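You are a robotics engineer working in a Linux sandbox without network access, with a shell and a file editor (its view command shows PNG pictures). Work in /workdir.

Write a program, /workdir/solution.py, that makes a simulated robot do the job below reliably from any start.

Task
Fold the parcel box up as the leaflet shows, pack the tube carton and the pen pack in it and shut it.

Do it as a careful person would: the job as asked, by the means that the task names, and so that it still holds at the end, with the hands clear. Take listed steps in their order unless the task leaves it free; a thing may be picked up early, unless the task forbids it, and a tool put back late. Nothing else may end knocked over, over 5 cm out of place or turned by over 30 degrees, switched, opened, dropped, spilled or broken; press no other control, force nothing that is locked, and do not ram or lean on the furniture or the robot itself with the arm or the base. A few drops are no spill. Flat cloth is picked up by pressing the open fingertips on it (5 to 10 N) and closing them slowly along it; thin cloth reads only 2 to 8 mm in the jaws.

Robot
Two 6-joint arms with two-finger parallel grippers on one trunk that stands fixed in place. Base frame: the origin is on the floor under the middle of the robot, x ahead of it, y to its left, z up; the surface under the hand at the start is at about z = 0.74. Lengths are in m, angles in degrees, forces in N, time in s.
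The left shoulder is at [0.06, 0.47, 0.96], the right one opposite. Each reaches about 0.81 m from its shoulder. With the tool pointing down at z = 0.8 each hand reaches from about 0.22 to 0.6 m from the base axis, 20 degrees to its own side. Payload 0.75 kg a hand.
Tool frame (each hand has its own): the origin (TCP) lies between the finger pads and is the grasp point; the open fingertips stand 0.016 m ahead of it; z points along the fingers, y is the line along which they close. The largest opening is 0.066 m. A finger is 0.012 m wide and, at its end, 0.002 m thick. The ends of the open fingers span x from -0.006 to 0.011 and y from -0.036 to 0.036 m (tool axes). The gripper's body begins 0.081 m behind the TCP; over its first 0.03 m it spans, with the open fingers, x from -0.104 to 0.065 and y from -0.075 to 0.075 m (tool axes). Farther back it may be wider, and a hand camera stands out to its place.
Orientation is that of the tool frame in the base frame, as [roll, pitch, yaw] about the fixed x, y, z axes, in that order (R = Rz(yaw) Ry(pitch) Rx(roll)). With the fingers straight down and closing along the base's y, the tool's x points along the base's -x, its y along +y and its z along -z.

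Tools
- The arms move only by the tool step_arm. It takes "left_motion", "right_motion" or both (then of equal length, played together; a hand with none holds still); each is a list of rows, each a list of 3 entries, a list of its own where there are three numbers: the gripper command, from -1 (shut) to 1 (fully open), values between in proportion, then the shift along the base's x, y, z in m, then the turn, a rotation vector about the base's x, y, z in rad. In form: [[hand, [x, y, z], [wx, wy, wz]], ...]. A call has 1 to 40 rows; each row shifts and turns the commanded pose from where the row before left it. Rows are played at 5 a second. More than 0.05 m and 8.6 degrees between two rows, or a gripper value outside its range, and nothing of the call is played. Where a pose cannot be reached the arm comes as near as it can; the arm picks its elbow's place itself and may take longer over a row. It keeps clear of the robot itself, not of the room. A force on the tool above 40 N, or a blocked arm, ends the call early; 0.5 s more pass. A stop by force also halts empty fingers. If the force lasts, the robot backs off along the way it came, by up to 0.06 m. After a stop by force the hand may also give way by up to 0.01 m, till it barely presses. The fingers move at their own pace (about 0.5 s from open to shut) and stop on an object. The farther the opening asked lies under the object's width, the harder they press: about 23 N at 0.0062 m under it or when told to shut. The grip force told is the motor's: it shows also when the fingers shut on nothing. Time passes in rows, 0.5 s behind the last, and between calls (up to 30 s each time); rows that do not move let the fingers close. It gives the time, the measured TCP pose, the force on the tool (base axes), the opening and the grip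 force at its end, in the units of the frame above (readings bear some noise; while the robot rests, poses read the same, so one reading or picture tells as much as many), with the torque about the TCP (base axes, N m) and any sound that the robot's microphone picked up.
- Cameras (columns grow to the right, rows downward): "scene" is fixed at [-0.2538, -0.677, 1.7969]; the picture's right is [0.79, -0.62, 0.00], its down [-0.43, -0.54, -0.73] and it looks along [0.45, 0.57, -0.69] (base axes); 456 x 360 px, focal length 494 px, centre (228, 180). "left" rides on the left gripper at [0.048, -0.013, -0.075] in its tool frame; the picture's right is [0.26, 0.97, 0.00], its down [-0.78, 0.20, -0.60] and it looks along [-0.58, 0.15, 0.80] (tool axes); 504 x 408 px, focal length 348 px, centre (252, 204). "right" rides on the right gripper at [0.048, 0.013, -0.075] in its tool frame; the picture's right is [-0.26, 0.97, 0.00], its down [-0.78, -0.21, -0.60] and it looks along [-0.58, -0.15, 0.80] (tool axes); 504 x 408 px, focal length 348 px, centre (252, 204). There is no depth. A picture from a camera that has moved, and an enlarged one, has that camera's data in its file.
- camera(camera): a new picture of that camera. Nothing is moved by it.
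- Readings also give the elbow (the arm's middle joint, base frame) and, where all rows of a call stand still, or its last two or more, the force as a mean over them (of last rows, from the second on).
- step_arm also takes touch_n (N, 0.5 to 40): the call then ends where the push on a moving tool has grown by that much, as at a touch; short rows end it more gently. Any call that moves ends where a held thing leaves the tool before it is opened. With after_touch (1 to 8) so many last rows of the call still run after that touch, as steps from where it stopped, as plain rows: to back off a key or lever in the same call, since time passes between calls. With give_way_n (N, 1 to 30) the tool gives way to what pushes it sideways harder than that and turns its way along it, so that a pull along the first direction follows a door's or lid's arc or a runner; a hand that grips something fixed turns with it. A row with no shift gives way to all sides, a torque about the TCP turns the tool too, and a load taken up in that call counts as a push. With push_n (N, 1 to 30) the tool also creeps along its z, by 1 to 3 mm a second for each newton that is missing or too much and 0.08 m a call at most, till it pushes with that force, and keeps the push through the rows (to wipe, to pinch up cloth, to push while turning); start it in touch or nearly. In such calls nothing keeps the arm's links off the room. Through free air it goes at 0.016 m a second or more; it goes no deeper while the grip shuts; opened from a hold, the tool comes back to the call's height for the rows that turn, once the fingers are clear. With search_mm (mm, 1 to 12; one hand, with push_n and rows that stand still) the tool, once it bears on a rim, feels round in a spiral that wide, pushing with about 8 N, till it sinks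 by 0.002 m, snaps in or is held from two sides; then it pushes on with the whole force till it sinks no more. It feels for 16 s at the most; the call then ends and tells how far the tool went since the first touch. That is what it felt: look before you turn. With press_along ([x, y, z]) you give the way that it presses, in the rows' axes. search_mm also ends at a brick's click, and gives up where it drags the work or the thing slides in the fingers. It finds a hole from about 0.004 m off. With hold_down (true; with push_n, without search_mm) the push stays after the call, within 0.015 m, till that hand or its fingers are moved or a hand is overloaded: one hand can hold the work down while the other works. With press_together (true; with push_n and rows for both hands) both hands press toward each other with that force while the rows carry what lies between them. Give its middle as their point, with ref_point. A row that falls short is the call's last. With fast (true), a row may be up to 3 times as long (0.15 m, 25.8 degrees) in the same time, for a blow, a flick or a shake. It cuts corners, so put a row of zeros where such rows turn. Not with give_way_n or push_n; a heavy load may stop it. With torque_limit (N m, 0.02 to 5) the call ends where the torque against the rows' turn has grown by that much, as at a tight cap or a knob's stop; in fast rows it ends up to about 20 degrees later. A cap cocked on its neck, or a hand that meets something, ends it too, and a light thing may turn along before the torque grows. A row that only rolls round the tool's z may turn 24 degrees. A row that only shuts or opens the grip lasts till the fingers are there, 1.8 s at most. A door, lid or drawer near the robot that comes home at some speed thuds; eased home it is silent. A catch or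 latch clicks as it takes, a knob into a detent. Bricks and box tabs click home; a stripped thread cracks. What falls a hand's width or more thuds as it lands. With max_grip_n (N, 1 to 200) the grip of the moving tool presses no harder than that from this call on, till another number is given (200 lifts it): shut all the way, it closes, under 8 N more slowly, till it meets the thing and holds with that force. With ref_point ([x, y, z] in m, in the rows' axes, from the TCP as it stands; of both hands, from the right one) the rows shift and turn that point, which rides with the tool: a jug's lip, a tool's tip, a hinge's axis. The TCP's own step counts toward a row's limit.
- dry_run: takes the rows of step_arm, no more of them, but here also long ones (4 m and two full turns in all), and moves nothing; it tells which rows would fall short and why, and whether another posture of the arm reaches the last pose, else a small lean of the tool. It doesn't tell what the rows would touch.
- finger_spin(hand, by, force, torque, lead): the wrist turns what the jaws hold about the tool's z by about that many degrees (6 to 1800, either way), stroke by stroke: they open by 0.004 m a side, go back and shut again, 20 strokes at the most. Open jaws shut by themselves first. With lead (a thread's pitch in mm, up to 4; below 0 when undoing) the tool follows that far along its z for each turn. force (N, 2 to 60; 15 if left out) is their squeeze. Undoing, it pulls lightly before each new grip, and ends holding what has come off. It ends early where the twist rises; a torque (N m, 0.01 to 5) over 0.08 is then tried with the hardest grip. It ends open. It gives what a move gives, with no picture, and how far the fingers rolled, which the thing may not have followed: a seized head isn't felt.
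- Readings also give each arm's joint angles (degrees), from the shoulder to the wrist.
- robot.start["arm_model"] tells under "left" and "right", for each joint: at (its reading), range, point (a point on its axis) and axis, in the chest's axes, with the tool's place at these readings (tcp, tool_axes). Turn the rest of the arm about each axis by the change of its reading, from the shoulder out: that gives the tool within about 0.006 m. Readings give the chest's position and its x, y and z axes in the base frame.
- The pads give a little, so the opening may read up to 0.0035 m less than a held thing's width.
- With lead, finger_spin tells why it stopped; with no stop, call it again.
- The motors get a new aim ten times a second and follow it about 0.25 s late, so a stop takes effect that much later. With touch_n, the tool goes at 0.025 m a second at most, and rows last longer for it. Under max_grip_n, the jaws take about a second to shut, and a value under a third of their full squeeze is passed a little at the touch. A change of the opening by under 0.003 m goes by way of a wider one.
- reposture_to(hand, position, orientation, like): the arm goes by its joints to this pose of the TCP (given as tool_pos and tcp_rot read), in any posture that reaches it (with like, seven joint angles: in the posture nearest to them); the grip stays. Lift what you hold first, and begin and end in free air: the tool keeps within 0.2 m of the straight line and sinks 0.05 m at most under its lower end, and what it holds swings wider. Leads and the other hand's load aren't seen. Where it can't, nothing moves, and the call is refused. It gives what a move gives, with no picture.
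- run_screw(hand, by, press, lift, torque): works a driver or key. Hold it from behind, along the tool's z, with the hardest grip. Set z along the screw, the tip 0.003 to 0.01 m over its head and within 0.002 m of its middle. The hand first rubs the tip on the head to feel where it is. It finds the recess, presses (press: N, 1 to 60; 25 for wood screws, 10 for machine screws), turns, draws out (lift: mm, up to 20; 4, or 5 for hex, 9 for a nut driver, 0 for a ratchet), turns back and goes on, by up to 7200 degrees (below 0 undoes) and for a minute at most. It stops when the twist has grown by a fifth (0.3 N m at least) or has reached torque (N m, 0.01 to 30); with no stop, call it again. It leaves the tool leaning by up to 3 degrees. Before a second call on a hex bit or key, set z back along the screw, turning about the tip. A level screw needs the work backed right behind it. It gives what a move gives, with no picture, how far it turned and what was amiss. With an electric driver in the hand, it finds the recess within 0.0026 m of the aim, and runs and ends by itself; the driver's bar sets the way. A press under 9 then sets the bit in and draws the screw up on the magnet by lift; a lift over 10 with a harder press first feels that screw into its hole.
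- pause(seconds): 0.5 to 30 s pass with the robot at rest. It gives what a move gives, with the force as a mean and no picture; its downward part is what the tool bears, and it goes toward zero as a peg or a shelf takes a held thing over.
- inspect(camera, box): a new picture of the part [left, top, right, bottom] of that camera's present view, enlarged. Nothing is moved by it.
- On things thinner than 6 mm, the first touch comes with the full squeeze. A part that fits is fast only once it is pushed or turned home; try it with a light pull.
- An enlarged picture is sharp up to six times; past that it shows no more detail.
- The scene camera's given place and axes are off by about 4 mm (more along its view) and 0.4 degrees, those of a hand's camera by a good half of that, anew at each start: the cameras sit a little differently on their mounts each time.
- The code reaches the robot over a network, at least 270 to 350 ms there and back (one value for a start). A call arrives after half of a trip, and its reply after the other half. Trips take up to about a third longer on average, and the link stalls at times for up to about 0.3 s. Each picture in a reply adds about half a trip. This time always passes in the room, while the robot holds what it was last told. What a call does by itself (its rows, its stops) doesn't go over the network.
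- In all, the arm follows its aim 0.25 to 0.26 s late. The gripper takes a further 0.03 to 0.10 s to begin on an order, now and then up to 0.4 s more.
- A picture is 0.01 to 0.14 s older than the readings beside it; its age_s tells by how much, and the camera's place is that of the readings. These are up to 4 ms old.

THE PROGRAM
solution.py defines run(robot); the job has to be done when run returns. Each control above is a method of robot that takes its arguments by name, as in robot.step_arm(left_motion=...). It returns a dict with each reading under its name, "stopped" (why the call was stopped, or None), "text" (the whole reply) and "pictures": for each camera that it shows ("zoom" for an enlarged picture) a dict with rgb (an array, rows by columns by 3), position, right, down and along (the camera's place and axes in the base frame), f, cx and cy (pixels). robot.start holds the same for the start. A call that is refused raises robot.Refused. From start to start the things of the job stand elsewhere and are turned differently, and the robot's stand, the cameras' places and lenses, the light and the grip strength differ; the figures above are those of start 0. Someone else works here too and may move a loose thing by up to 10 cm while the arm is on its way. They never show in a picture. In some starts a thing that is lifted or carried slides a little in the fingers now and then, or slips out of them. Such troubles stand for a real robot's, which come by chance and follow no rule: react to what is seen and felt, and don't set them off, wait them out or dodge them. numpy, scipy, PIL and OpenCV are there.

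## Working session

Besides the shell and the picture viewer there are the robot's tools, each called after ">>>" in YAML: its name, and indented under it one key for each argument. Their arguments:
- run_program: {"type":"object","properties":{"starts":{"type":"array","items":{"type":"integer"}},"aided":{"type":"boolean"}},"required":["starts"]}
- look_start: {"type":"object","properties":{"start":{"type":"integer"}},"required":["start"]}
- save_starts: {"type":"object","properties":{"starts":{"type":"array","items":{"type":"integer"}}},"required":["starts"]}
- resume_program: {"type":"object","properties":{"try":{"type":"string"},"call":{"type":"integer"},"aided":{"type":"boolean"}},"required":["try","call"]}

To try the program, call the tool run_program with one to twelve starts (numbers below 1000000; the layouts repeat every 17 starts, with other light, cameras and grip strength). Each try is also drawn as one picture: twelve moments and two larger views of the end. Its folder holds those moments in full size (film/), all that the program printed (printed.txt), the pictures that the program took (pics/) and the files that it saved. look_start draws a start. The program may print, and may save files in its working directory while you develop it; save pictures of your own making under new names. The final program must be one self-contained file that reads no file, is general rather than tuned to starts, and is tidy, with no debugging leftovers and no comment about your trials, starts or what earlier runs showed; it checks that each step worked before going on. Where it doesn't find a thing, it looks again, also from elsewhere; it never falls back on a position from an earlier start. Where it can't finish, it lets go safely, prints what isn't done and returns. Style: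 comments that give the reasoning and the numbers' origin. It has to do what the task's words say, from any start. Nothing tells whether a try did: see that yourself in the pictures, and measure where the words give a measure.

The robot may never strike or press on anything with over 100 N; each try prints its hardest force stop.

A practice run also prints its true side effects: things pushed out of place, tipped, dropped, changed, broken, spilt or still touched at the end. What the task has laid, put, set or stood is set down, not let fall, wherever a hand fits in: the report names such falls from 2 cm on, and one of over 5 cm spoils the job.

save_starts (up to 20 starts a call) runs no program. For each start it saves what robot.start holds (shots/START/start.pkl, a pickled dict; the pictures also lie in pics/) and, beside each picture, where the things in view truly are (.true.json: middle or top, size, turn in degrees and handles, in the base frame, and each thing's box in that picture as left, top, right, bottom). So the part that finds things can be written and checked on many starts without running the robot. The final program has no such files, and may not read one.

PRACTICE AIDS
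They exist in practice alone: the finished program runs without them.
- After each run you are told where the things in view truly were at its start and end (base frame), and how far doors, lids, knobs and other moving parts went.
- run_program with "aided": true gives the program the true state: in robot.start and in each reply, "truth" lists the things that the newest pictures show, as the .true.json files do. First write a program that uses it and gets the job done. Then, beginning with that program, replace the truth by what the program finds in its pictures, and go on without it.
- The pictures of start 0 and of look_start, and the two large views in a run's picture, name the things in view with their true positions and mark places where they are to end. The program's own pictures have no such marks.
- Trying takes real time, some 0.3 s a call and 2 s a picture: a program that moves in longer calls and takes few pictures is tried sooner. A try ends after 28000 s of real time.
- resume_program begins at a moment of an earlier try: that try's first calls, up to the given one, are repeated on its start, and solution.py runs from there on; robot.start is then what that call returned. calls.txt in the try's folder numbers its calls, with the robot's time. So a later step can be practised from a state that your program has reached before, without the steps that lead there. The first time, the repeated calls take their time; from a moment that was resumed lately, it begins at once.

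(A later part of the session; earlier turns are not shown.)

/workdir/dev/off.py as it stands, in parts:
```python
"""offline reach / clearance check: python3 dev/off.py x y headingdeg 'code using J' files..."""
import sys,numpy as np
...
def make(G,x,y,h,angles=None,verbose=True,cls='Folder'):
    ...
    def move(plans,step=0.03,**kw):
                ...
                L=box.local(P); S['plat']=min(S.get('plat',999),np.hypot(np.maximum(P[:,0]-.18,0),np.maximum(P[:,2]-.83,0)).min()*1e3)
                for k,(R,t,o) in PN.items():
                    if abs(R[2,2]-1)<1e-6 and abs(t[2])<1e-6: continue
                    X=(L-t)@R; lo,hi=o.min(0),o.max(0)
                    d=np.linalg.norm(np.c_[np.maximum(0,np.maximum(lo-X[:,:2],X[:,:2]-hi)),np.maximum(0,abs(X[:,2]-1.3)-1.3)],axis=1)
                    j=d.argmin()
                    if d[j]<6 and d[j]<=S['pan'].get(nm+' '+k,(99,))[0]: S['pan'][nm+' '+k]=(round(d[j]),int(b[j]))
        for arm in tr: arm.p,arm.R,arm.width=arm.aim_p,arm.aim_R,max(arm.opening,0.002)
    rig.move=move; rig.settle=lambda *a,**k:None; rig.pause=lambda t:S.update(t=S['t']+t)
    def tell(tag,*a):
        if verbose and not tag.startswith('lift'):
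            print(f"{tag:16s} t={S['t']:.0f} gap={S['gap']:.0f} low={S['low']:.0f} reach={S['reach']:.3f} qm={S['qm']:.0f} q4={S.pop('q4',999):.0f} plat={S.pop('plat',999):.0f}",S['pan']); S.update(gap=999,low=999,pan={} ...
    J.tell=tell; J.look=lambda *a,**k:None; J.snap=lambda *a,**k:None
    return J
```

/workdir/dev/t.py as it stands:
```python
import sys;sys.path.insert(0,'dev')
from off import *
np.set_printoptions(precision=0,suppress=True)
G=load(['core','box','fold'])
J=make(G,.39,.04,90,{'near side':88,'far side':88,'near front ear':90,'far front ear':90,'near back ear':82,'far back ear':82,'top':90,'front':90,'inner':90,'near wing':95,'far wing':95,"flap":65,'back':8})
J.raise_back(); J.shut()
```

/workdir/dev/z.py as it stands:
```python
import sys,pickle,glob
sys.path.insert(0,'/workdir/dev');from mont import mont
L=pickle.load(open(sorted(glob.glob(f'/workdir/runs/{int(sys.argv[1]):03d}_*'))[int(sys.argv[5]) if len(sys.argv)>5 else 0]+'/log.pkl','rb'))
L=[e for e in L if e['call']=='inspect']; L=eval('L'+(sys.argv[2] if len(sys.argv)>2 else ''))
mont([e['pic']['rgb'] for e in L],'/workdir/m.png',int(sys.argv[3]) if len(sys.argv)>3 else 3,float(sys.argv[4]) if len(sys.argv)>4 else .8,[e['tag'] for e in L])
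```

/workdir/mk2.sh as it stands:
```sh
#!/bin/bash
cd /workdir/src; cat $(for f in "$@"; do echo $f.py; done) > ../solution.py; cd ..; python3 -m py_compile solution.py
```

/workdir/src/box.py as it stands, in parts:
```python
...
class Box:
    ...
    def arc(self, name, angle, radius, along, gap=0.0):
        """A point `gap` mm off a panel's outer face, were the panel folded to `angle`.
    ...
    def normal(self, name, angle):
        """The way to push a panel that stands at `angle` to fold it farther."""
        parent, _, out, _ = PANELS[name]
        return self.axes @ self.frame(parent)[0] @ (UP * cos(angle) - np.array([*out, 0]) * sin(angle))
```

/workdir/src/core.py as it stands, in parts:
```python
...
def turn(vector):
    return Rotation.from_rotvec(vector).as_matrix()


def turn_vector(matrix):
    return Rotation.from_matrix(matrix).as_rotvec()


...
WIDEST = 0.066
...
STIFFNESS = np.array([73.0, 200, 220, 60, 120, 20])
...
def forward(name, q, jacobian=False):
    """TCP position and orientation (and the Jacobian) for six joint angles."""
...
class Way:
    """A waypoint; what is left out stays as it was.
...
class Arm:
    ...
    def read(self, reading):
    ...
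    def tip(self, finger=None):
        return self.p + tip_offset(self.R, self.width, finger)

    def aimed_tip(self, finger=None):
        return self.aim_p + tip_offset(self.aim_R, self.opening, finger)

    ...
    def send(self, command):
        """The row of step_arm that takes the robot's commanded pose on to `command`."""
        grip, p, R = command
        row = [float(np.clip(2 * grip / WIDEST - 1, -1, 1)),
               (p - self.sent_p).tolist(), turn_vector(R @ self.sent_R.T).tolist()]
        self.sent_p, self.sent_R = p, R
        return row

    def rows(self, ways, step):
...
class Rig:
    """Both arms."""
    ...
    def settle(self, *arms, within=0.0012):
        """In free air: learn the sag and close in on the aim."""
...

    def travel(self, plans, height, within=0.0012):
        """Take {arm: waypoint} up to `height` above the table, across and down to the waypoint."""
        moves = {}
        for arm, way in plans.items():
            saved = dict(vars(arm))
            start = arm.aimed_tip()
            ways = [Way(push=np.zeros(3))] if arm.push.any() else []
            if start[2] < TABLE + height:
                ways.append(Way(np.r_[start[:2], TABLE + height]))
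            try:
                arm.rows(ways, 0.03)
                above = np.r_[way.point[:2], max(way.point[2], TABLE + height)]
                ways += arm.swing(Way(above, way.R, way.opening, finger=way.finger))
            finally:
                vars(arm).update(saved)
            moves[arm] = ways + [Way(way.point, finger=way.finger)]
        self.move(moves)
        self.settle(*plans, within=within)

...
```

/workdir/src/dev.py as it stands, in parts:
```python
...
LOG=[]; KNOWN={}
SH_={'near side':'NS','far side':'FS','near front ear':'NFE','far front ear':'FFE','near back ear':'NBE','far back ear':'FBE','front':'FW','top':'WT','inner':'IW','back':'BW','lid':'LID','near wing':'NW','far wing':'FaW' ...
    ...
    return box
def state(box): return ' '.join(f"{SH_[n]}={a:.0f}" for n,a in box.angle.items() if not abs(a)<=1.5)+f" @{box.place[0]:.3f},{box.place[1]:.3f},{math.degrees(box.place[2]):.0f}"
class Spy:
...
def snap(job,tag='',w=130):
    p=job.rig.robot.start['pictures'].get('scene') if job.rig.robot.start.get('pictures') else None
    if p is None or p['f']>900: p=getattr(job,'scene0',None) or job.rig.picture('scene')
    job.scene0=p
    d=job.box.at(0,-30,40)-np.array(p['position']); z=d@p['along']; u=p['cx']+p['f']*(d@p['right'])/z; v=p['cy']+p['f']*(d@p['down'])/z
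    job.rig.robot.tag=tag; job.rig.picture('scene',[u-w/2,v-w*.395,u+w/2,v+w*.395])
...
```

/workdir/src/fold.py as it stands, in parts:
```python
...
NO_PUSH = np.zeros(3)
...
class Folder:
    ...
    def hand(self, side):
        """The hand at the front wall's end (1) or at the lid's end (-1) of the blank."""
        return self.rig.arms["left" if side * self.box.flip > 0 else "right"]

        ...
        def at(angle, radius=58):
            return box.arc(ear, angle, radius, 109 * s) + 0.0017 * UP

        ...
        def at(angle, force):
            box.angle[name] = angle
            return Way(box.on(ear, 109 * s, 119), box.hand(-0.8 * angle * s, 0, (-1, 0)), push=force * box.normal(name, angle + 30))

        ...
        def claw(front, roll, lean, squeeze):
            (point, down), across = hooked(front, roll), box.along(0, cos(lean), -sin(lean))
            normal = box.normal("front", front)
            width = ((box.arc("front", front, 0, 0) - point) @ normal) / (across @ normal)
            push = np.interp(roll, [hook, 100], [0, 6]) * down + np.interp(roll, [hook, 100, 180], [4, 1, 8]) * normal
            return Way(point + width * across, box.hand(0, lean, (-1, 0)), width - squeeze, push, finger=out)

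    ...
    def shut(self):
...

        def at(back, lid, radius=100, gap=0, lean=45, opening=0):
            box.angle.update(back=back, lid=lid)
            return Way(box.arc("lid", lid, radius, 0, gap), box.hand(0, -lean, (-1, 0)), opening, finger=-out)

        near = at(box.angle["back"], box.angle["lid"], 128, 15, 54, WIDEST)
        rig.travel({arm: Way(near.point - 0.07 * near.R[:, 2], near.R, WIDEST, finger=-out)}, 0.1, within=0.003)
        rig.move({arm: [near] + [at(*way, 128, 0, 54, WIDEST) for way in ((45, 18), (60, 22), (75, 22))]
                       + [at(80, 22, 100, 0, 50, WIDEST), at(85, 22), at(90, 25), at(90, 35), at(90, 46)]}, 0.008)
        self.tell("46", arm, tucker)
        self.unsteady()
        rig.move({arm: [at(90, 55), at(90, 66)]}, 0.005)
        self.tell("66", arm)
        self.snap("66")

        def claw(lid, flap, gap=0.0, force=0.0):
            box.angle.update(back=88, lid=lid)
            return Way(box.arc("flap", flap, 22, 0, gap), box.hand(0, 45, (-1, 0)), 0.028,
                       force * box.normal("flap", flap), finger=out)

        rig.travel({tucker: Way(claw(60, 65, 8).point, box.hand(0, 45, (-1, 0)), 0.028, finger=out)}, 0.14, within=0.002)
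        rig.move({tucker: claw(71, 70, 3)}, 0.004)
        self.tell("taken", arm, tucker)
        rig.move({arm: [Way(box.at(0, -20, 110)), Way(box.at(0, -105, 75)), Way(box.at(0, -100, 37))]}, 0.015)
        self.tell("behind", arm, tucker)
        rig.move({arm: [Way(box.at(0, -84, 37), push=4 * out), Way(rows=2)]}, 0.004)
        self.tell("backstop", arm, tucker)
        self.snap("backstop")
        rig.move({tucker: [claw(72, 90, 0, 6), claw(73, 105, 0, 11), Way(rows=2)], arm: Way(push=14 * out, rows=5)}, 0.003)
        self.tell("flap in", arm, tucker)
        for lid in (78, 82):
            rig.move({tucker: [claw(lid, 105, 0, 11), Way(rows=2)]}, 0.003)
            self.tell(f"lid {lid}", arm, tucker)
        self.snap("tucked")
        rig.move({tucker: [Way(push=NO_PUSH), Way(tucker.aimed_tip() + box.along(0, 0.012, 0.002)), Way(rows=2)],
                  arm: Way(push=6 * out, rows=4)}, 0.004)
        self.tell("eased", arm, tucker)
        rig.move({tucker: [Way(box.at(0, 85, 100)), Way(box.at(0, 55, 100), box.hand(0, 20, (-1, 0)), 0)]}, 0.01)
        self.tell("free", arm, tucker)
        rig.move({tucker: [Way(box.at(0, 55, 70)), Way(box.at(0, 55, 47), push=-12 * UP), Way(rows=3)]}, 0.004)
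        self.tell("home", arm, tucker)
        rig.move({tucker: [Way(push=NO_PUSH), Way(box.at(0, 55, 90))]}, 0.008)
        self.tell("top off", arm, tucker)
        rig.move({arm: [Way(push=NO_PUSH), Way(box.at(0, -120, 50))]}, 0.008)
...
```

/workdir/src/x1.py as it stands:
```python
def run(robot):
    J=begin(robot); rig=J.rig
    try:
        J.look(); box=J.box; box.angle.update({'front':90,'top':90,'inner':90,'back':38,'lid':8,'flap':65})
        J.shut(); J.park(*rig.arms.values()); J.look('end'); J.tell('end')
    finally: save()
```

>>> resume_program:
  try: "058_start1"
  call: 325
  aided: true

```text
start 1: the program crashed; ended at 878 s after 25 calls; force stops 0; side effects: post box lid is still touched; post box flap is still touched; picture: runs/059_start1/film.png
truly, at the start (base frame, m): parcel box middle [0.424, 0.027, 0.741], turned 172.0 degrees; tube carton middle [0.349, 0.321, 0.749], turned -64.0 degrees; parcel box inside top [0.424, 0.025, 0.743], turned 172.0 degrees; pen pack middle [0.441, -0.358, 0.749], turned 44.0 degrees; parcel box right front ear middle [0.326, 0.148, 0.741], turned to -0.0 degrees (shut 90.0, open 0.0); parcel box inner wall middle [0.445, 0.181, 0.741], turned to 0.0 degrees (shut 90.0, open 0.0); parcel box wall top middle [0.442, 0.156, 0.741], turned to -0.0 degrees (shut 90.0, open 0.0); parcel box front wall middle [0.438, 0.13, 0.741], turned to -0.0 degrees (shut 90.0, open 0.0); parcel box right lid wing middle [0.294, -0.164, 0.741], turned to 0.0 degrees (shut 90.0, open 0.0); parcel box lid middle [0.398, -0.175, 0.741], turned to 0.0 degrees (shut 90.0, open 0.0); parcel box back wall middle [0.411, -0.077, 0.741], turned to -0.0 degrees (shut 90.0, open 0.0); parcel box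 left front ear middle [0.552, 0.117, 0.741], turned to -0.0 degrees (shut 90.0, open 0.0); parcel box lid flap middle [0.385, -0.269, 0.741], turned to 0.0 degrees (shut 90.0, open 0.0); parcel box left lid wing middle [0.501, -0.191, 0.741], turned to 0.0 degrees (shut 90.0, open 0.0); parcel box left side middle [0.538, 0.012, 0.741], turned to 0.0 degrees (shut 90.0, open 0.0); parcel box left back ear middle [0.524, -0.091, 0.741], turned to 0.0 degrees (shut 90.0, open 0.0)
truly, at the end (base frame, m): parcel box middle [0.394, 0.118, 0.741], turned -179.0 degrees; tube carton middle [0.401, 0.518, 0.749], turned 1.0 degrees; pen pack middle [0.441, -0.358, 0.749], turned 44.0 degrees; parcel box lid flap middle [0.394, 0.15, 0.855], turned to 145.9 degrees (shut 90.0, open 0.0); parcel box lid middle [0.395, 0.094, 0.829], turned to 63.9 degrees (shut 90.0, open 0.0); parcel box back wall middle [0.397, 0.033, 0.764], turned to 82.1 degrees (shut 90.0, open 0.0); parcel box wall top middle [0.392, 0.196, 0.787], turned to 80.8 degrees (shut 90.0, open 0.0); parcel box right lid wing middle [0.311, 0.103, 0.817], turned to 102.1 degrees (shut 90.0, open 0.0); parcel box left lid wing middle [0.478, 0.108, 0.817], turned to 102.8 degrees (shut 90.0, open 0.0); parcel box inner wall middle [0.393, 0.192, 0.765], turned to 98.2 degrees (shut 90.0, open 0.0); parcel box right back ear middle [0.33, 0.037, 0.764], turned to 89.0 degrees (shut 90.0, open 0.0); parcel box front wall middle [0.392, 0.2, 0.764], turned to 89.4 degrees (shut 90.0, open 0.0); parcel box right side middle [0.303, 0.115, 0.764], turned to 89.4 degrees (shut 90.0, open 0.0); parcel box leaflet middle [0.755, 0.02, 0.873], turned -90.0 degrees; yellow painting shirt middle [0.74, 0.381, 0.778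], its own corners (two of the hem, then the upper outer ends) [[0.762, 0.411, 0.745], [0.752, 0.353, 0.745], [0.772, 0.286, 0.745], [0.696, 0.431, 0.745]], the middle of its top edge [0.735, 0.346, 0.804], 17% lying open; washing basket middle [0.745, 0.37, 0.77], turned -90.0 degrees
truly, parts that move: parcel box right front ear turns from 90 (shut) to 0 (open) degrees: -0 at the start, -0 to -0 on the way, -0 at the end; parcel box inner wall turns from 90 (shut) to 0 (open) degrees: 0 at the start, 0 to 99.6 on the way, 98.2 at the end; parcel box wall top turns from 90 (shut) to 0 (open) degrees: -0 at the start, -0 to 80.9 on the way, 80.8 at the end; parcel box front wall turns from 90 (shut) to 0 (open) degrees: -0 at the start, -0 to 89.4 on the way, 89.4 at the end; parcel box right lid wing turns from 90 (shut) to 0 (open) degrees: 0 at the start, 0 to 102.4 on the way, 102.1 at the end; parcel box lid turns from 90 (shut) to 0 (open) degrees: 0 at the start, 0 to 73.2 on the way, 63.9 at the end; parcel box back wall turns from 90 (shut) to 0 (open) degrees: -0 at the start, -0 to 90.8 on the way, 82.1 at the end; parcel box left front ear turns from 90 (shut) to 0 (open) degrees: -0 at the start, -0 to -0 on the way, -0 at the end
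w0.1 l [-1.6 65.6 96.6] F[1.2 0.3 2.7] w24.7
16 behind FW=89 WT=81 IW=98 BW=90 LID=68 FL=75 FS=89 FBE=nan FaW=103 NS=89 NW=102 @0.395,0.044,-268 r [  -3.6 -102.2   33.8] F[-2.2 -1.7  1.4] w0.1 l [-0.7 67.9 95.7] F[ 0.9 -0.6  2. ] w24.8
17 backstop FW=89 WT=81 IW=98 BW=90 LID=68 FL=75 FS=89 FBE=nan FaW=103 NS=89 NW=102 @0.395,0.046,-268 r [ -9.7 -82.3  37.5] F[-2.8 -2.7  1.3] w0.1 l [-0.  66.9 95.3] F[ 0.7 -0.   0.9] w24.8
19 flap in FW=89 WT=81 IW=98 BW=88 LID=64 FL=150 FS=nan FBE=nan FaW=103 NS=89 NW=102 @0.387,0.063,-268 r [-11.4 -84.   40.9] F[-2.4 -4.   0.5] w0.1 l [-3.  18.9 89.6] F[-1.4  3.6  3. ] w25.3
20 lid 78 FW=89 WT=81 IW=98 BW=89 LID=69 FL=152 FS=nan FBE=nan FaW=103 NS=89 NW=102 @0.386,0.063,-267 r [-13.1 -82.8  40.9] F[-1.4 -3.7  0.4] w0.1 l [-3.1 19.7 78.7] F[0.7 1.6 3.1] w25.5
21 lid 82 FW=89 WT=81 IW=98 BW=90 LID=73 FL=155 FS=nan FBE=nan FaW=103 NS=89 NW=102 @0.386,0.063,-268 r [-11.9 -82.4  40.9] F[-1.7 -3.8 -0.3] w0.1 l [-3.8 20.5 69.4] F[1.1 2.3 2.7] w25.5
23 eased FW=89 WT=81 IW=98 BW=90 LID=71 FL=153 FS=nan FBE=nan FaW=103 NS=89 NBE=90 NW=102 @0.395,0.087,-267 r [ -14.8 -113.9   39.4] F[-0.8  0.2  0.8] w0.1 l [-2.4 22.9 72. ] F[ 0.1 -0.6  1.2] w25.5
Traceback (most recent call last):
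  File "solution.py", line 972, in run
    J.shut(); J.park(*rig.arms.values()); J.look('end'); J.tell('end')
    ~~~~~~^^
  File "solution.py", line 895, in shut
    rig.move({tucker: [Way(box.at(0, 85, 100)), Way(box.at(0, 55, 100), box.hand(0, 20, (-1, 0)), 0)]}, 0.01)
    ~~~~~~~~^^^^^^^^^^^^^^^^^^^^^^^^^^^^^^^^^^^^^^^^^^^^^^^^^^^^^^^^^^^^^^^^^^^^^^^^^^^^^^^^^^^^^^^^^^^^^^^^^
  File "solution.py", line 263, in move
    self.reply = self.robot.step_arm(**{
                 ~~~~~~~~~~~~~~~~~~~^^^^
  File "solution.py", line 925, in g
    r=f(**kw); s.n+=1
Refused: row 1 steps farther than a row can; nothing moved
```

```bash
cd /workdir; sed -E 's/FW=[0-9a-z]+ WT=[0-9a-z]+ IW=[0-9a-z]+ //; s/(FS|FFE|FBE|NS|NBE|NFE|FaW|NW)=[0-9a-z]+ //g' runs/059_start1/printed.txt | head -8 | cut -c1-200; python3 dev/z.py 59 "[:6]" 2 1.0
```

```text
5 steady BW=38 LID=8 FL=65 @0.394,0.043,-269 l [-92.5  26.4  34.1] F[0.3 2.  9.7] w1.7
8 46 BW=80 LID=56 FL=77 @0.396,0.045,-268 r [ -0.8  -6.  129. ] F[0.4 0.9 0. ] w3.7 l [-92.1  27.2  33.9] F[-4.   5.6 16. ] w1.7
10 66 BW=90 LID=66 FL=75 @0.396,0.046,-268 r [-0.9  4.5 86.9] F[-1.5 -1.8  2.5] w0.1
15 taken BW=90 LID=69 FL=75 @0.396,0.046,-268 r [-1.6  6.  86.1] F[-1.9 -1.1  0.9] w0.1 l [-1.6 65.6 96.6] F[1.2 0.3 2.7] w24.7
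16 behind BW=90 LID=68 FL=75 @0.395,0.044,-268 r [  -3.6 -102.2   33.8] F[-2.2 -1.7  1.4] w0.1 l [-0.7 67.9 95.7] F[ 0.9 -0.6  2. ] w24.8
17 backstop BW=90 LID=68 FL=75 @0.395,0.046,-268 r [ -9.7 -82.3  37.5] F[-2.8 -2.7  1.3] w0.1 l [-0.  66.9 95.3] F[ 0.7 -0.   0.9] w24.8
19 flap in BW=88 LID=64 FL=150 @0.387,0.063,-268 r [-11.4 -84.   40.9] F[-2.4 -4.   0.5] w0.1 l [-3.  18.9 89.6] F[-1.4  3.6  3. ] w25.3
20 lid 78 BW=89 LID=69 FL=152 @0.386,0.063,-267 r [-13.1 -82.8  40.9] F[-1.4 -3.7  0.4] w0.1 l [-3.1 19.7 78.7] F[0.7 1.6 3.1] w25.5
```

View /workdir/m.png

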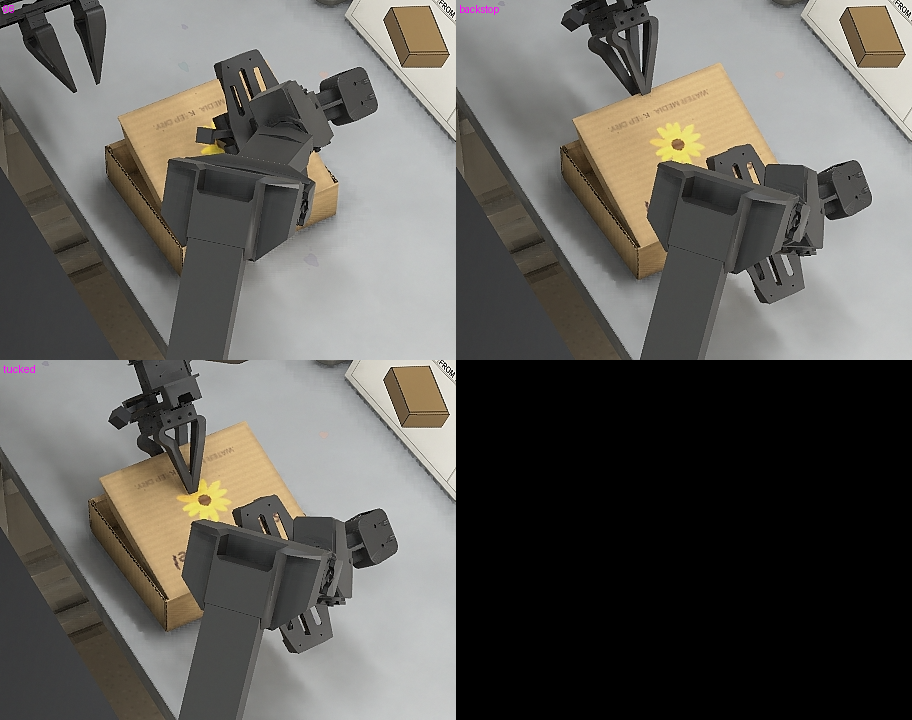

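```bash
cd /workdir
python3 - <<'EOF'
s=open('src/core.py').read()
s=s.replace('''        grip, p, R = command
        row = [float(np.clip(2 * grip / WIDEST - 1, -1, 1)),
               (p - self.sent_p).tolist(), turn_vector(R @ self.sent_R.T).tolist()]
        self.sent_p, self.sent_R = p, R
        return row
''','''        grip, p, R = command
        shift, twist = p - self.sent_p, turn_vector(R @ self.sent_R.T)
        part = 1 / max(1, np.linalg.norm(shift) / 0.049, np.linalg.norm(twist) / math.radians(8.5))
        self.sent_p, self.sent_R = self.sent_p + part * shift, turn(part * twist) @ self.sent_R
        return [float(np.clip(2 * grip / WIDEST - 1, -1, 1)), (part * shift).tolist(), (part * twist).tolist()]
''')
s=s.replace('''    def travel(self, plans''','''    def insist(self, directions, most, within=0.001):
        """Push each of {arm: direction} harder, up to `most` newtons, till it is at its aim that way."""
        for _ in range(6):
            plans = {}
            for arm, direction in directions.items():
                short = (arm.aimed_tip() - arm.tip()) @ direction
                give = np.sum((direction @ forward(arm.name, arm.q, jacobian=True)[:3]) ** 2 / STIFFNESS)
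                now = arm.push @ direction
                more = np.clip(now + 0.9 * short / give, 0, most) - now
                if abs(short) > within and abs(more) > 0.1:
                    plans[arm] = Way(push=arm.push + more * direction, rows=2)
            if not plans:
                return
            self.move(plans)

    def travel(self, plans''')
open('src/core.py','w').write(s)
s=open('src/fold.py').read()
a=s.index("        def at(back, lid, radius=100"); b=s.index('        self.tell("46", arm, tucker)')
s=s[:a]+'''        def at(back, lid, lean=45, gap=0):
            box.angle.update(back=back, lid=lid)
            return Way(box.arc("lid", lid, 100, 0, gap), box.hand(0, -lean, (-1, 0)), 0, 2 * box.normal("lid", lid) * (gap == 0))

        near = at(box.angle["back"], box.angle["lid"], 72, 15)
        rig.travel({arm: Way(near.point - 0.09 * near.R[:, 2], near.R, 0)}, 0.1, within=0.003)
        rig.move({arm: [near, at(48, 16, 72), at(62, 20, 65), at(76, 22, 58), at(90, 24, 50), at(90, 35), at(90, 45)]}, 0.008)
'''+s[b:]
a=s.index("        rig.move({arm: [Way(box.at(0, -20, 110))"); b=s.index('        self.snap("tucked")')
s=s[:a]+'''        rig.move({arm: [Way(box.at(0, -20, 110), push=NO_PUSH), Way(box.at(0, -105, 75)), Way(box.at(0, -100, 37))]}, 0.015)
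        self.tell("behind", arm, tucker)
        rig.move({arm: [Way(box.at(0, -83, 37)), Way(rows=2)]}, 0.004)
        self.tell("backstop", arm, tucker)
        rig.move({tucker: [claw(72, 90, 0, 2), claw(73, 105, 0, 3), Way(rows=2)], arm: Way(push=3 * out, rows=5)}, 0.003)
        self.tell("flap in", arm, tucker)
        rig.insist({arm: out, tucker: -out}, 12)
        self.tell(f"insist {arm.push} {tucker.push}", arm, tucker)
        for lid in (78, 82):
            rig.move({tucker: [Way(claw(lid, 105).point, finger=out), Way(rows=2)]}, 0.003)
            self.tell(f"lid {lid}", arm, tucker)
'''+s[b:]
s=s.replace('''                  arm: Way(push=6 * out, rows=4)}, 0.004)''','''                  arm: Way(push=NO_PUSH, rows=4)}, 0.004)''')
open('src/fold.py','w').write(s)
s=open('dev/off.py').read()
s=s.replace("rig.settle=lambda *a,**k:None;","rig.settle=rig.insist=lambda *a,**k:None;")
open('dev/off.py','w').write(s)
s=open('src/dev.py').read()
s=s.replace("if not abs(a)<=1.5)","if not abs(a)<=1.5 and SH_[n] not in HIDE)").replace("LOG=[];","HIDE=set(); LOG=[];")
open('src/dev.py','w').write(s)
EOF
sed -i "s/^    try:/    HIDE.update('FW WT IW FS NS FFE NFE FBE NBE'.split())\n    try:/" src/x1.py
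python3 dev/t.py | cut -c1-220 | sed -n 5,7p; ./mk2.sh core box fold dev x1
```

```text
46               t=50 gap=83 low=42 reach=0.481 qm=33 q4=36 plat=42 {'L top': (3, 44), 'L inner': (4, 44), 'L near side': (0, 0), 'R lid': (0, 0)}
66               t=56 gap=83 low=42 reach=0.494 qm=26 q4=34 plat=42 {'L top': (3, 44), 'L inner': (4, 44), 'L near side': (0, 0), 'R lid': (0, 0), 'L near front ear': (6, 48)}
taken            t=64 gap=48 low=100 reach=0.404 qm=40 q4=39 plat=86 {'R lid': (0, 12), 'L flap': (1, 0), 'L lid': (5, 0)}
```

>>> resume_program:
  try: "058_start1"
  call: 325
  aided: true

```text
start 1: the program ran to its end; ended at 905 s after 36 calls; force stops 0; side effects: none; picture: runs/060_start1/film.png
truly, at the start (base frame, m): parcel box middle [0.424, 0.027, 0.741], turned 172.0 degrees; tube carton middle [0.349, 0.321, 0.749], turned -64.0 degrees; parcel box inside top [0.424, 0.025, 0.743], turned 172.0 degrees; pen pack middle [0.441, -0.358, 0.749], turned 44.0 degrees; parcel box right front ear middle [0.326, 0.148, 0.741], turned to -0.0 degrees (shut 90.0, open 0.0); parcel box inner wall middle [0.445, 0.181, 0.741], turned to 0.0 degrees (shut 90.0, open 0.0); parcel box wall top middle [0.442, 0.156, 0.741], turned to -0.0 degrees (shut 90.0, open 0.0); parcel box front wall middle [0.438, 0.13, 0.741], turned to -0.0 degrees (shut 90.0, open 0.0); parcel box right lid wing middle [0.294, -0.164, 0.741], turned to 0.0 degrees (shut 90.0, open 0.0); parcel box lid middle [0.398, -0.175, 0.741], turned to 0.0 degrees (shut 90.0, open 0.0); parcel box back wall middle [0.411, -0.077, 0.741], turned to -0.0 degrees (shut 90.0, open 0.0); parcel box left front ear middle [0.552, 0.117, 0.741], turned to -0.0 degrees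 (shut 90.0, open 0.0); parcel box lid flap middle [0.385, -0.269, 0.741], turned to 0.0 degrees (shut 90.0, open 0.0); parcel box left lid wing middle [0.501, -0.191, 0.741], turned to 0.0 degrees (shut 90.0, open 0.0); parcel box left side middle [0.538, 0.012, 0.741], turned to 0.0 degrees (shut 90.0, open 0.0); parcel box left back ear middle [0.524, -0.091, 0.741], turned to 0.0 degrees (shut 90.0, open 0.0)
truly, at the end (base frame, m): parcel box middle [0.394, 0.038, 0.741], turned -179.0 degrees; tube carton middle [0.401, 0.518, 0.749], turned 1.0 degrees; pen pack middle [0.441, -0.358, 0.749], turned 44.0 degrees; parcel box right lid wing middle [0.312, -0.039, 0.851], turned to 101.4 degrees (shut 90.0, open 0.0)
truly, parts that move: parcel box right front ear turns from 90 (shut) to 0 (open) degrees: -0 at the start, -0 to -0 on the way, -0 at the end; parcel box inner wall turns from 90 (shut) to 0 (open) degrees: 0 at the start, 0 to 98.2 on the way, 88.3 at the end; parcel box wall top turns from 90 (shut) to 0 (open) degrees: -0 at the start, -0 to 90.8 on the way, 90.8 at the end; parcel box front wall turns from 90 (shut) to 0 (open) degrees: -0 at the start, -0 to 89.8 on the way, 89.3 at the end; parcel box right lid wing turns from 90 (shut) to 0 (open) degrees: 0 at the start, 0 to 102.3 on the way, 101.4 at the end; parcel box lid turns from 90 (shut) to 0 (open) degrees: 0 at the start, 0 to 86 on the way, 50.9 at the end; parcel box back wall turns from 90 (shut) to 0 (open) degrees: -0 at the start, -0 to 90.6 on the way, 52 at the end; parcel box left front ear turns from 90 (shut) to 0 (open) degrees: -0 at the start, -0 to 89.9 on the way, 89.6 at the end
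5 steady BW=38 LID=8 FL=65 FaW=103 NW=102 @0.394,0.043,-269 l [-92.5  26.4  34.1] F[0.3 2.  9.7] w1.7
9 46 BW=91 LID=48 FL=65 FaW=103 NW=102 @0.394,0.043,-269 r [ -1.4 -13.6 109.1] F[-2.7 -2.8  1.8] w0.1 l [-92.3  26.3  34. ] F[ 0.1  0.9 10.3] w1.7
11 66 BW=90 LID=72 FL=65 FaW=103 NW=102 @0.394,0.045,-269 r [-1.8  5.  77.7] F[-2.9 -3.   1.7] w0.1
17 taken BW=90 LID=72 FL=65 FaW=103 NW=102 @0.395,0.046,-269 r [-2.3  5.2 77.2] F[-1.2 -1.3  1.1] w0.1 l [-2.5 63.2 97.5] F[ 0.3 -0.2  1. ] w24.9
18 behind BW=88 LID=71 FL=65 FaW=103 NW=102 @0.392,0.041,-268 r [   0.1 -101.6   29.7] F[-1.6 -1.   1.5] w0.1 l [ 2.  68.8 96.8] F[ 0.5 -0.6  1.3] w24.9
19 backstop BW=88 LID=71 FL=65 FaW=103 NW=102 @0.392,0.041,-268 r [ -0.1 -85.   31.4] F[-2.4 -2.4  1.8] w0.1 l [ 1.9 69.  96.3] F[1.  0.3 2. ] w24.9
20 flap in BW=86 LID=80 FL=66 FaW=102 NW=102 @0.401,0.036,-270 r [  0.6 -85.3  28. ] F[ -2.7 -10.4   2.7] w0.1 l [ 1.  68.6 85.4] F[-3.1 10.1  4.4] w24.1
24 insist [-0.2 12.   0. ] [  0.2 -12.   -0.2] BW=86 LID=83 FL=66 FaW=102 NW=102 @0.402,0.037,90 r [  0.3 -87.1  27.4] F[ -2.4 -18.5  -0.7] w0.1 l [ 1.7 63.9 88.9] F[-3.5 18.6  7.8] w23.9
25 lid 78 BW=86 LID=84 FL=62 FaW=102 NW=102 @0.403,0.036,90 r [ -0.  -85.8  27.8] F[ -2.5 -19.1   2.5] w0.1 l [ 1.3 68.8 78.5] F[-0.3 18.   9.1] w24.0
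26 lid 82 BW=86 LID=86 FL=56 FaW=102 NW=101 @0.404,0.034,-270 r [  0.1 -84.   28.2] F[ -2.9 -20.2   2.9] w0.1 l [ 0.8 75.  63.8] F[-1.  19.3  7.6] w23.6
28 eased BW=86 LID=85 FL=60 FaW=102 NW=101 @0.395,0.039,-267 r [ -1.3 -83.8  27.9] F[ 0.  -1.5  0.4] w0.1 l [ 0.5 73.3 64.3] F[ 2.8 -1.6 -1.7] w24.9
29 free BW=82 LID=64 FL=97 FaW=102 NW=101 @0.395,0.042,-268 r [ -0.9 -85.9  28.2] F[ 0.5 -1.4  1.1] w0.1 l [ 0.8 60.  99.6] F[-3.6  2.9 -0.2] w0.1
30 home BW=86 LID=80 FL=99 FaW=102 NW=101 @0.394,0.037,-267 r [  2.1 -83.7  27.5] F[-0.2 -3.8  0.3] w0.1 l [ 1.2 70.1 42.7] F[-5.4  9.9 24.1] w0.1
31 top off BW=83 LID=66 FL=99 FaW=102 NW=101 @0.395,0.039,-268 r [  1.7 -85.1  27.3] F[-0.6 -0.9  1.3] w0.1 l [ 1.2 61.6 87.2] F[ 0.1  0.9 -1.5] w0.1
32 back off BW=52 LID=51 FL=66 FaW=102 NW=101 @0.394,0.038,-269 r [  -3.7 -119.4   41.4] F[ 2.1  1.  -1.5] w0.1 l [-0.4 60.7 88.6] F[ 0.4  1.  -3.1] w0.1
36 end BW=nan LID=nan FL=nan FaW=nan NW=101 @0.394,0.038,-269
```

```bash
cd /workdir
python3 - <<'EOF'
s=open('src/fold.py').read()
s=s.replace("box.hand(0, -lean, (-1, 0)), 0, 2 * box.normal(\"lid\", lid) * (gap == 0))","box.hand(0, -lean, (-1, 0)), 0)")
s=s.replace("at(90, 24, 50), at(90, 35), at(90, 45)]","at(90, 26, 50), at(90, 38), at(90, 49)]").replace("[at(90, 55), at(90, 66)]","[at(90, 55), at(90, 64)]")
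a=s.index("        def claw(lid, flap"); b=s.index('        self.snap("tucked")')
s=s[:a]+'''        def claw(lid, flap, gap=0.0, force=None):
            box.angle.update(back=88, lid=lid)
            return Way(box.arc("flap", flap, 25, 0, gap), box.hand(0, 25, (-1, 0)), 0.038,
                       None if force is None else force * box.normal("flap", 100), finger=out)

        rig.travel({tucker: claw(54, 65, 4)}, 0.15, within=0.003)
        rig.move({tucker: [claw(71, 65, 2), Way(rows=2)]}, 0.006)
        rig.settle(tucker)
        self.tell("taken", arm, tucker)
        rig.move({arm: [Way(box.at(0, -20, 110)), Way(box.at(0, -105, 75)), Way(box.at(0, -98, 38))]}, 0.015)
        rig.settle(arm)
        self.tell("behind", arm, tucker)
        rig.move({arm: [Way(box.at(0, -83, 38)), Way(rows=2)]}, 0.004)
        self.tell("backstop", arm, tucker)
        rig.move({tucker: [claw(70, 85, 0, 2), claw(71, 105, 0, 3), Way(rows=2)], arm: Way(push=3 * out, rows=5)}, 0.003)
        self.tell("flap in", arm, tucker)
        rig.insist({arm: out, tucker: -out}, 8)
        self.tell(f"insist {arm.push} {tucker.push}", arm, tucker)
        for lid in (76, 80):
            rig.move({tucker: [claw(lid, 105), Way(rows=2)]}, 0.003)
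            self.tell(f"lid {lid}", arm, tucker)
'''+s[b:]
open('src/fold.py','w').write(s)
EOF
python3 dev/t.py | cut -c1-220 | sed -n 7,16p; ./mk2.sh core box fold dev x1
```

```text
taken            t=66 gap=29 low=103 reach=0.462 qm=41 q4=40 plat=90 {'R lid': (0, 20), 'L flap': (2, 0), 'L lid': (5, 0)}
behind           t=69 gap=43 low=49 reach=0.487 qm=29 q4=35 plat=144 {'L lid': (5, 0), 'L flap': (2, 0)}
backstop         t=71 gap=136 low=49 reach=0.430 qm=30 q4=34 plat=144 {'L lid': (5, 0), 'L flap': (2, 0), 'R back': (0, 0), 'R lid': (2, 8)}
flap in          t=74 gap=117 low=49 reach=0.446 qm=30 q4=34 plat=144 {'L lid': (2, 0), 'L flap': (0, 16), 'R back': (0, 0), 'R lid': (2, 8)}
insist [0. 3. 0.] [-0. -3. -1.] t=74 gap=999 low=999 reach=0.000 qm=999 q4=999 plat=999 {}
lid 76           t=76 gap=115 low=49 reach=0.445 qm=38 q4=39 plat=144 {'L lid': (0, 0), 'L flap': (0, 12), 'R back': (0, 0), 'R lid': (2, 8)}
lid 80           t=78 gap=113 low=49 reach=0.442 qm=37 q4=38 plat=144 {'L lid': (0, 0), 'L flap': (0, 12), 'R back': (0, 0), 'R lid': (2, 8)}
eased            t=80 gap=113 low=49 reach=0.441 qm=30 q4=34 plat=144 {'L lid': (0, 0), 'L flap': (0, 4), 'R back': (0, 0), 'R lid': (2, 8)}
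free             t=83 gap=121 low=49 reach=0.454 qm=40 q4=39 plat=144 {'L lid': (3, 0), 'L flap': (3, 0), 'R back': (0, 0), 'R lid': (2, 8)}
home             t=87 gap=108 low=49 reach=0.454 qm=35 q4=40 plat=144 {'R back': (0, 0), 'R lid': (2, 8), 'L lid': (0, 32), 'L flap': (0, 24)}
```

>>> resume_program:
  try: "058_start1"
  call: 325
  aided: true

```text
start 1: the program ran to its end; ended at 905 s after 36 calls; force stops 0; side effects: none; picture: runs/061_start1/film.png
truly, at the start (base frame, m): parcel box middle [0.424, 0.027, 0.741], turned 172.0 degrees; tube carton middle [0.349, 0.321, 0.749], turned -64.0 degrees; parcel box inside top [0.424, 0.025, 0.743], turned 172.0 degrees; pen pack middle [0.441, -0.358, 0.749], turned 44.0 degrees; parcel box right front ear middle [0.326, 0.148, 0.741], turned to -0.0 degrees (shut 90.0, open 0.0); parcel box inner wall middle [0.445, 0.181, 0.741], turned to 0.0 degrees (shut 90.0, open 0.0); parcel box wall top middle [0.442, 0.156, 0.741], turned to -0.0 degrees (shut 90.0, open 0.0); parcel box front wall middle [0.438, 0.13, 0.741], turned to -0.0 degrees (shut 90.0, open 0.0); parcel box right lid wing middle [0.294, -0.164, 0.741], turned to 0.0 degrees (shut 90.0, open 0.0); parcel box lid middle [0.398, -0.175, 0.741], turned to 0.0 degrees (shut 90.0, open 0.0); parcel box back wall middle [0.411, -0.077, 0.741], turned to -0.0 degrees (shut 90.0, open 0.0); parcel box left front ear middle [0.552, 0.117, 0.741], turned to -0.0 degrees (shut 90.0, open 0.0); parcel box lid flap middle [0.385, -0.269, 0.741], turned to 0.0 degrees (shut 90.0, open 0.0); parcel box left lid wing middle [0.501, -0.191, 0.741], turned to 0.0 degrees (shut 90.0, open 0.0); parcel box left side middle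 [0.538, 0.012, 0.741], turned to 0.0 degrees (shut 90.0, open 0.0); parcel box left back ear middle [0.524, -0.091, 0.741], turned to 0.0 degrees (shut 90.0, open 0.0)
truly, at the end (base frame, m): parcel box middle [0.391, 0.049, 0.741], turned -178.0 degrees; tube carton middle [0.401, 0.518, 0.749], turned 1.0 degrees; pen pack middle [0.441, -0.358, 0.749], turned 44.0 degrees; parcel box wall top middle [0.388, 0.127, 0.787], turned to 80.9 degrees (shut 90.0, open 0.0)
truly, parts that move: parcel box right front ear turns from 90 (shut) to 0 (open) degrees: -0 at the start, -0 to -0 on the way, -0 at the end; parcel box inner wall turns from 90 (shut) to 0 (open) degrees: 0 at the start, 0 to 98.2 on the way, 98.1 at the end; parcel box wall top turns from 90 (shut) to 0 (open) degrees: -0 at the start, -0 to 80.9 on the way, 80.9 at the end; parcel box front wall turns from 90 (shut) to 0 (open) degrees: -0 at the start, -0 to 89.4 on the way, 89.4 at the end; parcel box right lid wing turns from 90 (shut) to 0 (open) degrees: 0 at the start, 0 to 102.3 on the way, 101.9 at the end; parcel box lid turns from 90 (shut) to 0 (open) degrees: 0 at the start, 0 to 95.2 on the way, 95 at the end; parcel box back wall turns from 90 (shut) to 0 (open) degrees: -0 at the start, -0 to 90.6 on the way, 87.4 at the end; parcel box left front ear turns from 90 (shut) to 0 (open) degrees: -0 at the start, -0 to 89.9 on the way, 89.6 at the end
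5 steady BW=38 LID=8 FL=65 FaW=103 NW=102 @0.394,0.043,-269 l [-92.4  26.3  34.5] F[-1.1  4.5 14.9] w1.7
9 46 BW=91 LID=49 FL=65 FaW=103 NW=102 @0.395,0.043,-268 r [ -0.8 -11.8 107.5] F[-3.  -3.5  1.3] w0.1 l [-92.4  27.4  34.5] F[-0.6  2.6 15.4] w1.7
11 66 BW=90 LID=66 FL=65 FaW=103 NW=102 @0.394,0.048,-268 r [-1.2  1.3 85.9] F[-2.2 -2.7  2.8] w0.1
19 taken BW=90 LID=71 FL=65 FaW=103 NW=102 @0.394,0.044,-268 r [-0.4  6.6 85.1] F[-0.3 -0.4  0.3] w0.1 l [-1.8 61.3 92.3] F[ 1.7 -1.   1.5] w37.7
23 behind BW=90 LID=71 FL=65 FaW=103 NW=102 @0.394,0.044,-268 r [ -1.7 -98.9  37.5] F[ 2.2  1.4 -1.8] w0.1 l [-2.2 61.9 92. ] F[ 0.3 -1.  -0.5] w37.7
24 backstop BW=90 LID=71 FL=65 FaW=103 NW=102 @0.394,0.044,-268 r [  0.6 -85.2  38.3] F[-1.8 -1.4  1.3] w0.1 l [-2.3 62.  92.2] F[ 0.8 -0.3  0.3] w37.7
25 flap in BW=88 LID=71 FL=109 FaW=103 NW=102 @0.395,0.043,-269 r [  0.8 -83.7  37.6] F[-1.5 -4.7  1.7] w0.1 l [-2.4 45.3 85.2] F[-2.2  4.6  1.3] w38.2
25 insist [-0.1  3.   0. ] [ 0.1 -2.9 -0.6] BW=88 LID=71 FL=109 FaW=103 NW=102 @0.395,0.043,-269 r [  0.8 -83.7  37.6] F[-1.5 -4.7  1.7] w0.1 l [-2.4 45.3 85.2] F[-2.2  4.6  1.3] w38.2
26 lid 76 BW=88 LID=77 FL=112 FaW=103 NW=102 @0.395,0.043,-268 r [ -0.4 -83.5  37.7] F[-1.9 -3.6  1.2] w0.1 l [-2.9 46.3 72.5] F[0.2 3.1 2.9] w38.3
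27 lid 80 BW=88 LID=81 FL=110 FaW=103 NW=102 @0.395,0.043,-268 r [ -0.3 -83.4  37.7] F[-1.5 -4.8  1.1] w0.1 l [-2.8 48.2 63.2] F[0.3 3.3 3.4] w38.4
29 eased BW=87 LID=82 FL=92 FaW=103 NW=102 @0.394,0.046,-269 r [  1.4 -85.7  37.5] F[-0.1 -0.4  0.1] w0.1 l [-3.3 55.4 65. ] F[ 3.4 -3.3 -1.4] w38.0
30 free BW=86 LID=82 FL=91 FaW=103 NW=102 @0.394,0.048,-269 r [  1.4 -87.9  37.3] F[ 0.8  0.3 -0.2] w0.1 l [-2.5 51.6 99.9] F[-1.7  2.  -0.2] w0.0
31 home BW=87 LID=95 FL=84 FaW=102 NW=102 @0.390,0.049,-268 r [  3.7 -89.1  37. ] F[-0.2 -0.2  0.3] w0.1 l [-4.  52.1 43.7] F[-4.3  7.2 22.8] w0.0
32 top off BW=87 LID=95 FL=85 FaW=102 NW=102 @0.391,0.049,-268 r [  2.7 -89.1  36.8] F[-0.3  0.  -0.4] w0.1 l [ 0.4 49.5 89.5] F[ 0.1  0.1 -1.6] w0.0
33 back off BW=87 LID=95 FL=85 FaW=102 NW=102 @0.391,0.049,-268 r [  -1.1 -127.9   48.6] F[ 1.9  0.3 -1.7] w0.1 l [ 0.8 48.8 90.6] F[-0.  -1.2 -2.6] w0.0
36 end BW=nan LID=nan FL=nan FaW=nan NW=nan @0.391,0.049,-268
```

```bash
cd /workdir
cp src/fold.py src/fold_v61.py; python3 dev/z.py 61 "[-2:]" 2 1.2; cat dev/vis.py; python3 - <<'EOF'
import json,glob
for f in sorted(glob.glob('/workdir/shots/1/pics/*.json')):
    print(f, open(f).read()[:700] if 'true' not in f else '')
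EOF
```

```text
import cv2
from scipy import ndimage
CARD=0.0026
HALF=[(0,176),(32,176),(34,179),(66,179),(68,176),(85.7,176),(88.5,133.3),(88.7,126.6),(92.8,126.6),(92.8,87),(91.3,81.3),(91.3,78.5),(94.5,78.5),(94.5,136.3),(124.3,136.3),(134.5,116.6),(134.5,78.5),(136.2,78.5),(136.2,-79),(134.3,-79),(134.3,-111),(124.3,-130.7),(94.4,-130.7),(94.4,-79),(91.2,-79),(91.2,-127.5),(86.8,-127.5),(86.8,-133.5),(93.5,-135),(101.5,-140.5),(109,-148),(116.5,-159.5),(123.5,-173.7),(123.5,-258.7),(87,-272.6),(87,-279.5),(81.8,-279.5),(70.3,-316),(0,-316)]
OUTLINE=np.array(HALF+[(-u,v) for u,v in HALF[-2:0:-1]])/1e3   # clockwise
SLOTS=[np.array([(a,72.3),(b,72.3),(b,77),(a,77)])/1e3 for a,b in((32,68.7),(-68.7,-32))]
def edge_samples(polys,step=0.004):
    P=[];N=[]
    for poly in polys:
        for a,b in zip(poly,np.roll(poly,-1,0)):
            L=np.linalg.norm(b-a); t=(b-a)/L
            n=int(L/step)
            if L<0.004: continue
            for k in range(max(n,1)):
                P.append(a+(b-a)*(k+.5)/max(n,1)); N.append([-t[1],t[0]])
    return np.array(P),np.array(N)
EP,EN=edge_samples([OUTLINE]+SLOTS)
def cam_of(pic):
    R=np.stack([pic['right'],pic['down'],pic['along']],1)
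    return np.array(pic['position'],float),Rot.from_matrix(R).as_matrix()
def project(pic,pose,P):
    d=(P-pose[0])@pose[1]
    z=np.maximum(d[...,2],1e-3)
    return np.stack([pic['cx']-.5+pic['f']*d[...,0]/z,pic['cy']-.5+pic['f']*d[...,1]/z],-1)
def bil(img,q):
    return cv2.remap(img,q[...,0].astype(np.float32),q[...,1].astype(np.float32),cv2.INTER_LINEAR,borderMode=cv2.BORDER_REPLICATE)
def tanness(rgb):
    a=rgb.astype(np.float32); return a[...,0]-a[...,2]
def fit_flat(pic,pose,o,B,ranges=(40,40,25,25,15,10,6,4,3,3),prior=(0.01,0.06)):
    f=cv2.GaussianBlur(tanness(pic['rgb']),(0,0),0.8); H,W=f.shape
    dark=(pic['rgb'].max(2)<85).astype(np.uint8)
    big=cv2.dilate(cv2.morphologyEx(dark,cv2.MORPH_OPEN,np.ones((13,13),np.uint8)),np.ones((9,9),np.uint8)).astype(np.float32)
    P=o+np.c_[EP,np.full(len(EP),CARD)]@B.T; N=np.c_[EN,np.zeros(len(EN))]@B.T; T=np.cross(N,[0,0,1])
    # where the side face is hidden the visible edge is the top one, too
    x=np.zeros(6); at=lambda x:(pose[0]+x[:3],Rv(x[3:])@pose[1])
    for rg in ranges:
        c=at(x); q=project(pic,c,P); t=project(pic,c,P+T*1e-4)-q; t/=np.linalg.norm(t,axis=1)[:,None]+1e-12
        n=np.c_[t[:,1],-t[:,0]]; n*=np.sign(((project(pic,c,P+N*1e-4)-q)*n).sum(1))[:,None]
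        s=np.arange(-rg-1,rg+1.1,0.5); Q=q[:,None]+n[:,None]*s[None,:,None]
        v=bil(f,Q); g=v[:,:-4]-v[:,4:]; ss=s[2:-2]
        bad=(bil(big,Q)[:,2:-2]>0)|(Q[:,2:-2,0]<2)|(Q[:,2:-2,0]>W-3)|(Q[:,2:-2,1]<2)|(Q[:,2:-2,1]>H-3)
        g[bad]=0; gs=np.minimum(g,25)+0.1*g; k=(gs*np.exp(-(ss/rg)**2*.7)).argmax(1); i=np.arange(len(k))
        ok=(g[i,k]>10)&(((P-c[0])@c[1][:,2])>0.02)
        kk=np.clip(k[:,None]+np.arange(-3,4),0,len(ss)-1); w=np.maximum(g[i[:,None],kk],0)**2+1e-9; d=(w*ss[kk]).sum(1)/w.sum(1)
        tgt=((q*n).sum(1)+d)[ok]; res=lambda x:(project(pic,at(x),P[ok])*n[ok]).sum(1)-tgt
        pw=np.r_[[1/prior[0]]*3,[1/prior[1]]*3]
        for it in range(5):
            r=res(x); J=np.stack([(res(x+np.eye(6)[j]*1e-5)-r)/1e-5 for j in range(6)],1)
            sg=max(rg/4,0.5); w=1/(1+(r/sg)**2)/(sg*3)**2
            A=J.T@(J*w[:,None])+np.diag(pw**2); x=x-np.linalg.solve(A,J.T@(w*r)+pw**2*x)
    r=res(x)
    return at(x),x,(abs(r)<1).sum(),ok.sum(),np.sqrt(np.diag(np.linalg.inv(A)))
def draw_flat(pic,pose,o,B,col=(255,0,255),im=None):
    im=pic['rgb'].copy() if im is None else im
    P=o+np.c_[EP,np.full(len(EP),CARD)]@B.T
    for q in project(pic,pose,P):
        if abs(q).max()<2000: cv2.circle(im,(int(round(q[0])),int(round(q[1]))),1,col,-1)
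    return im
/workdir/shots/1/pics/000_left.json {"position": [0.3305, 0.1647, 1.0844], "right": [-0.2535, 0.9672, 0.0129], "down": [0.7839, 0.1974, 0.5888], "along": [0.567, 0.1594, -0.8083], "f": 347.9, "cx": 252.0, "cy": 204.0, "age_s": 0.017}
/workdir/shots/1/pics/000_left.true.json 
/workdir/shots/1/pics/000_right.json {"position": [0.2743, -0.1352, 1.1145], "right": [0.2511, 0.9679, -0.0144], "down": [0.7827, -0.1943, 0.5912], "along": [0.5694, -0.1597, -0.8064], "f": 347.9, "cx": 252.0, "cy": 204.0, "age_s": 0.045}
/workdir/shots/1/pics/000_right.true.json 
/workdir/shots/1/pics/000_scene.json {"position": [-0.2085, -1.0501, 2.0727], "right": [0.8838, -0.4678, 0.0], "down": [-0.3335, -0.63, -0.7013], "along": [0.3281, 0.6199, -0.7128], "f": 494.5, "cx": 228.0, "cy": 180.0, "age_s": 0.039}
/workdir/shots/1/pics/000_scene.true.json 
```

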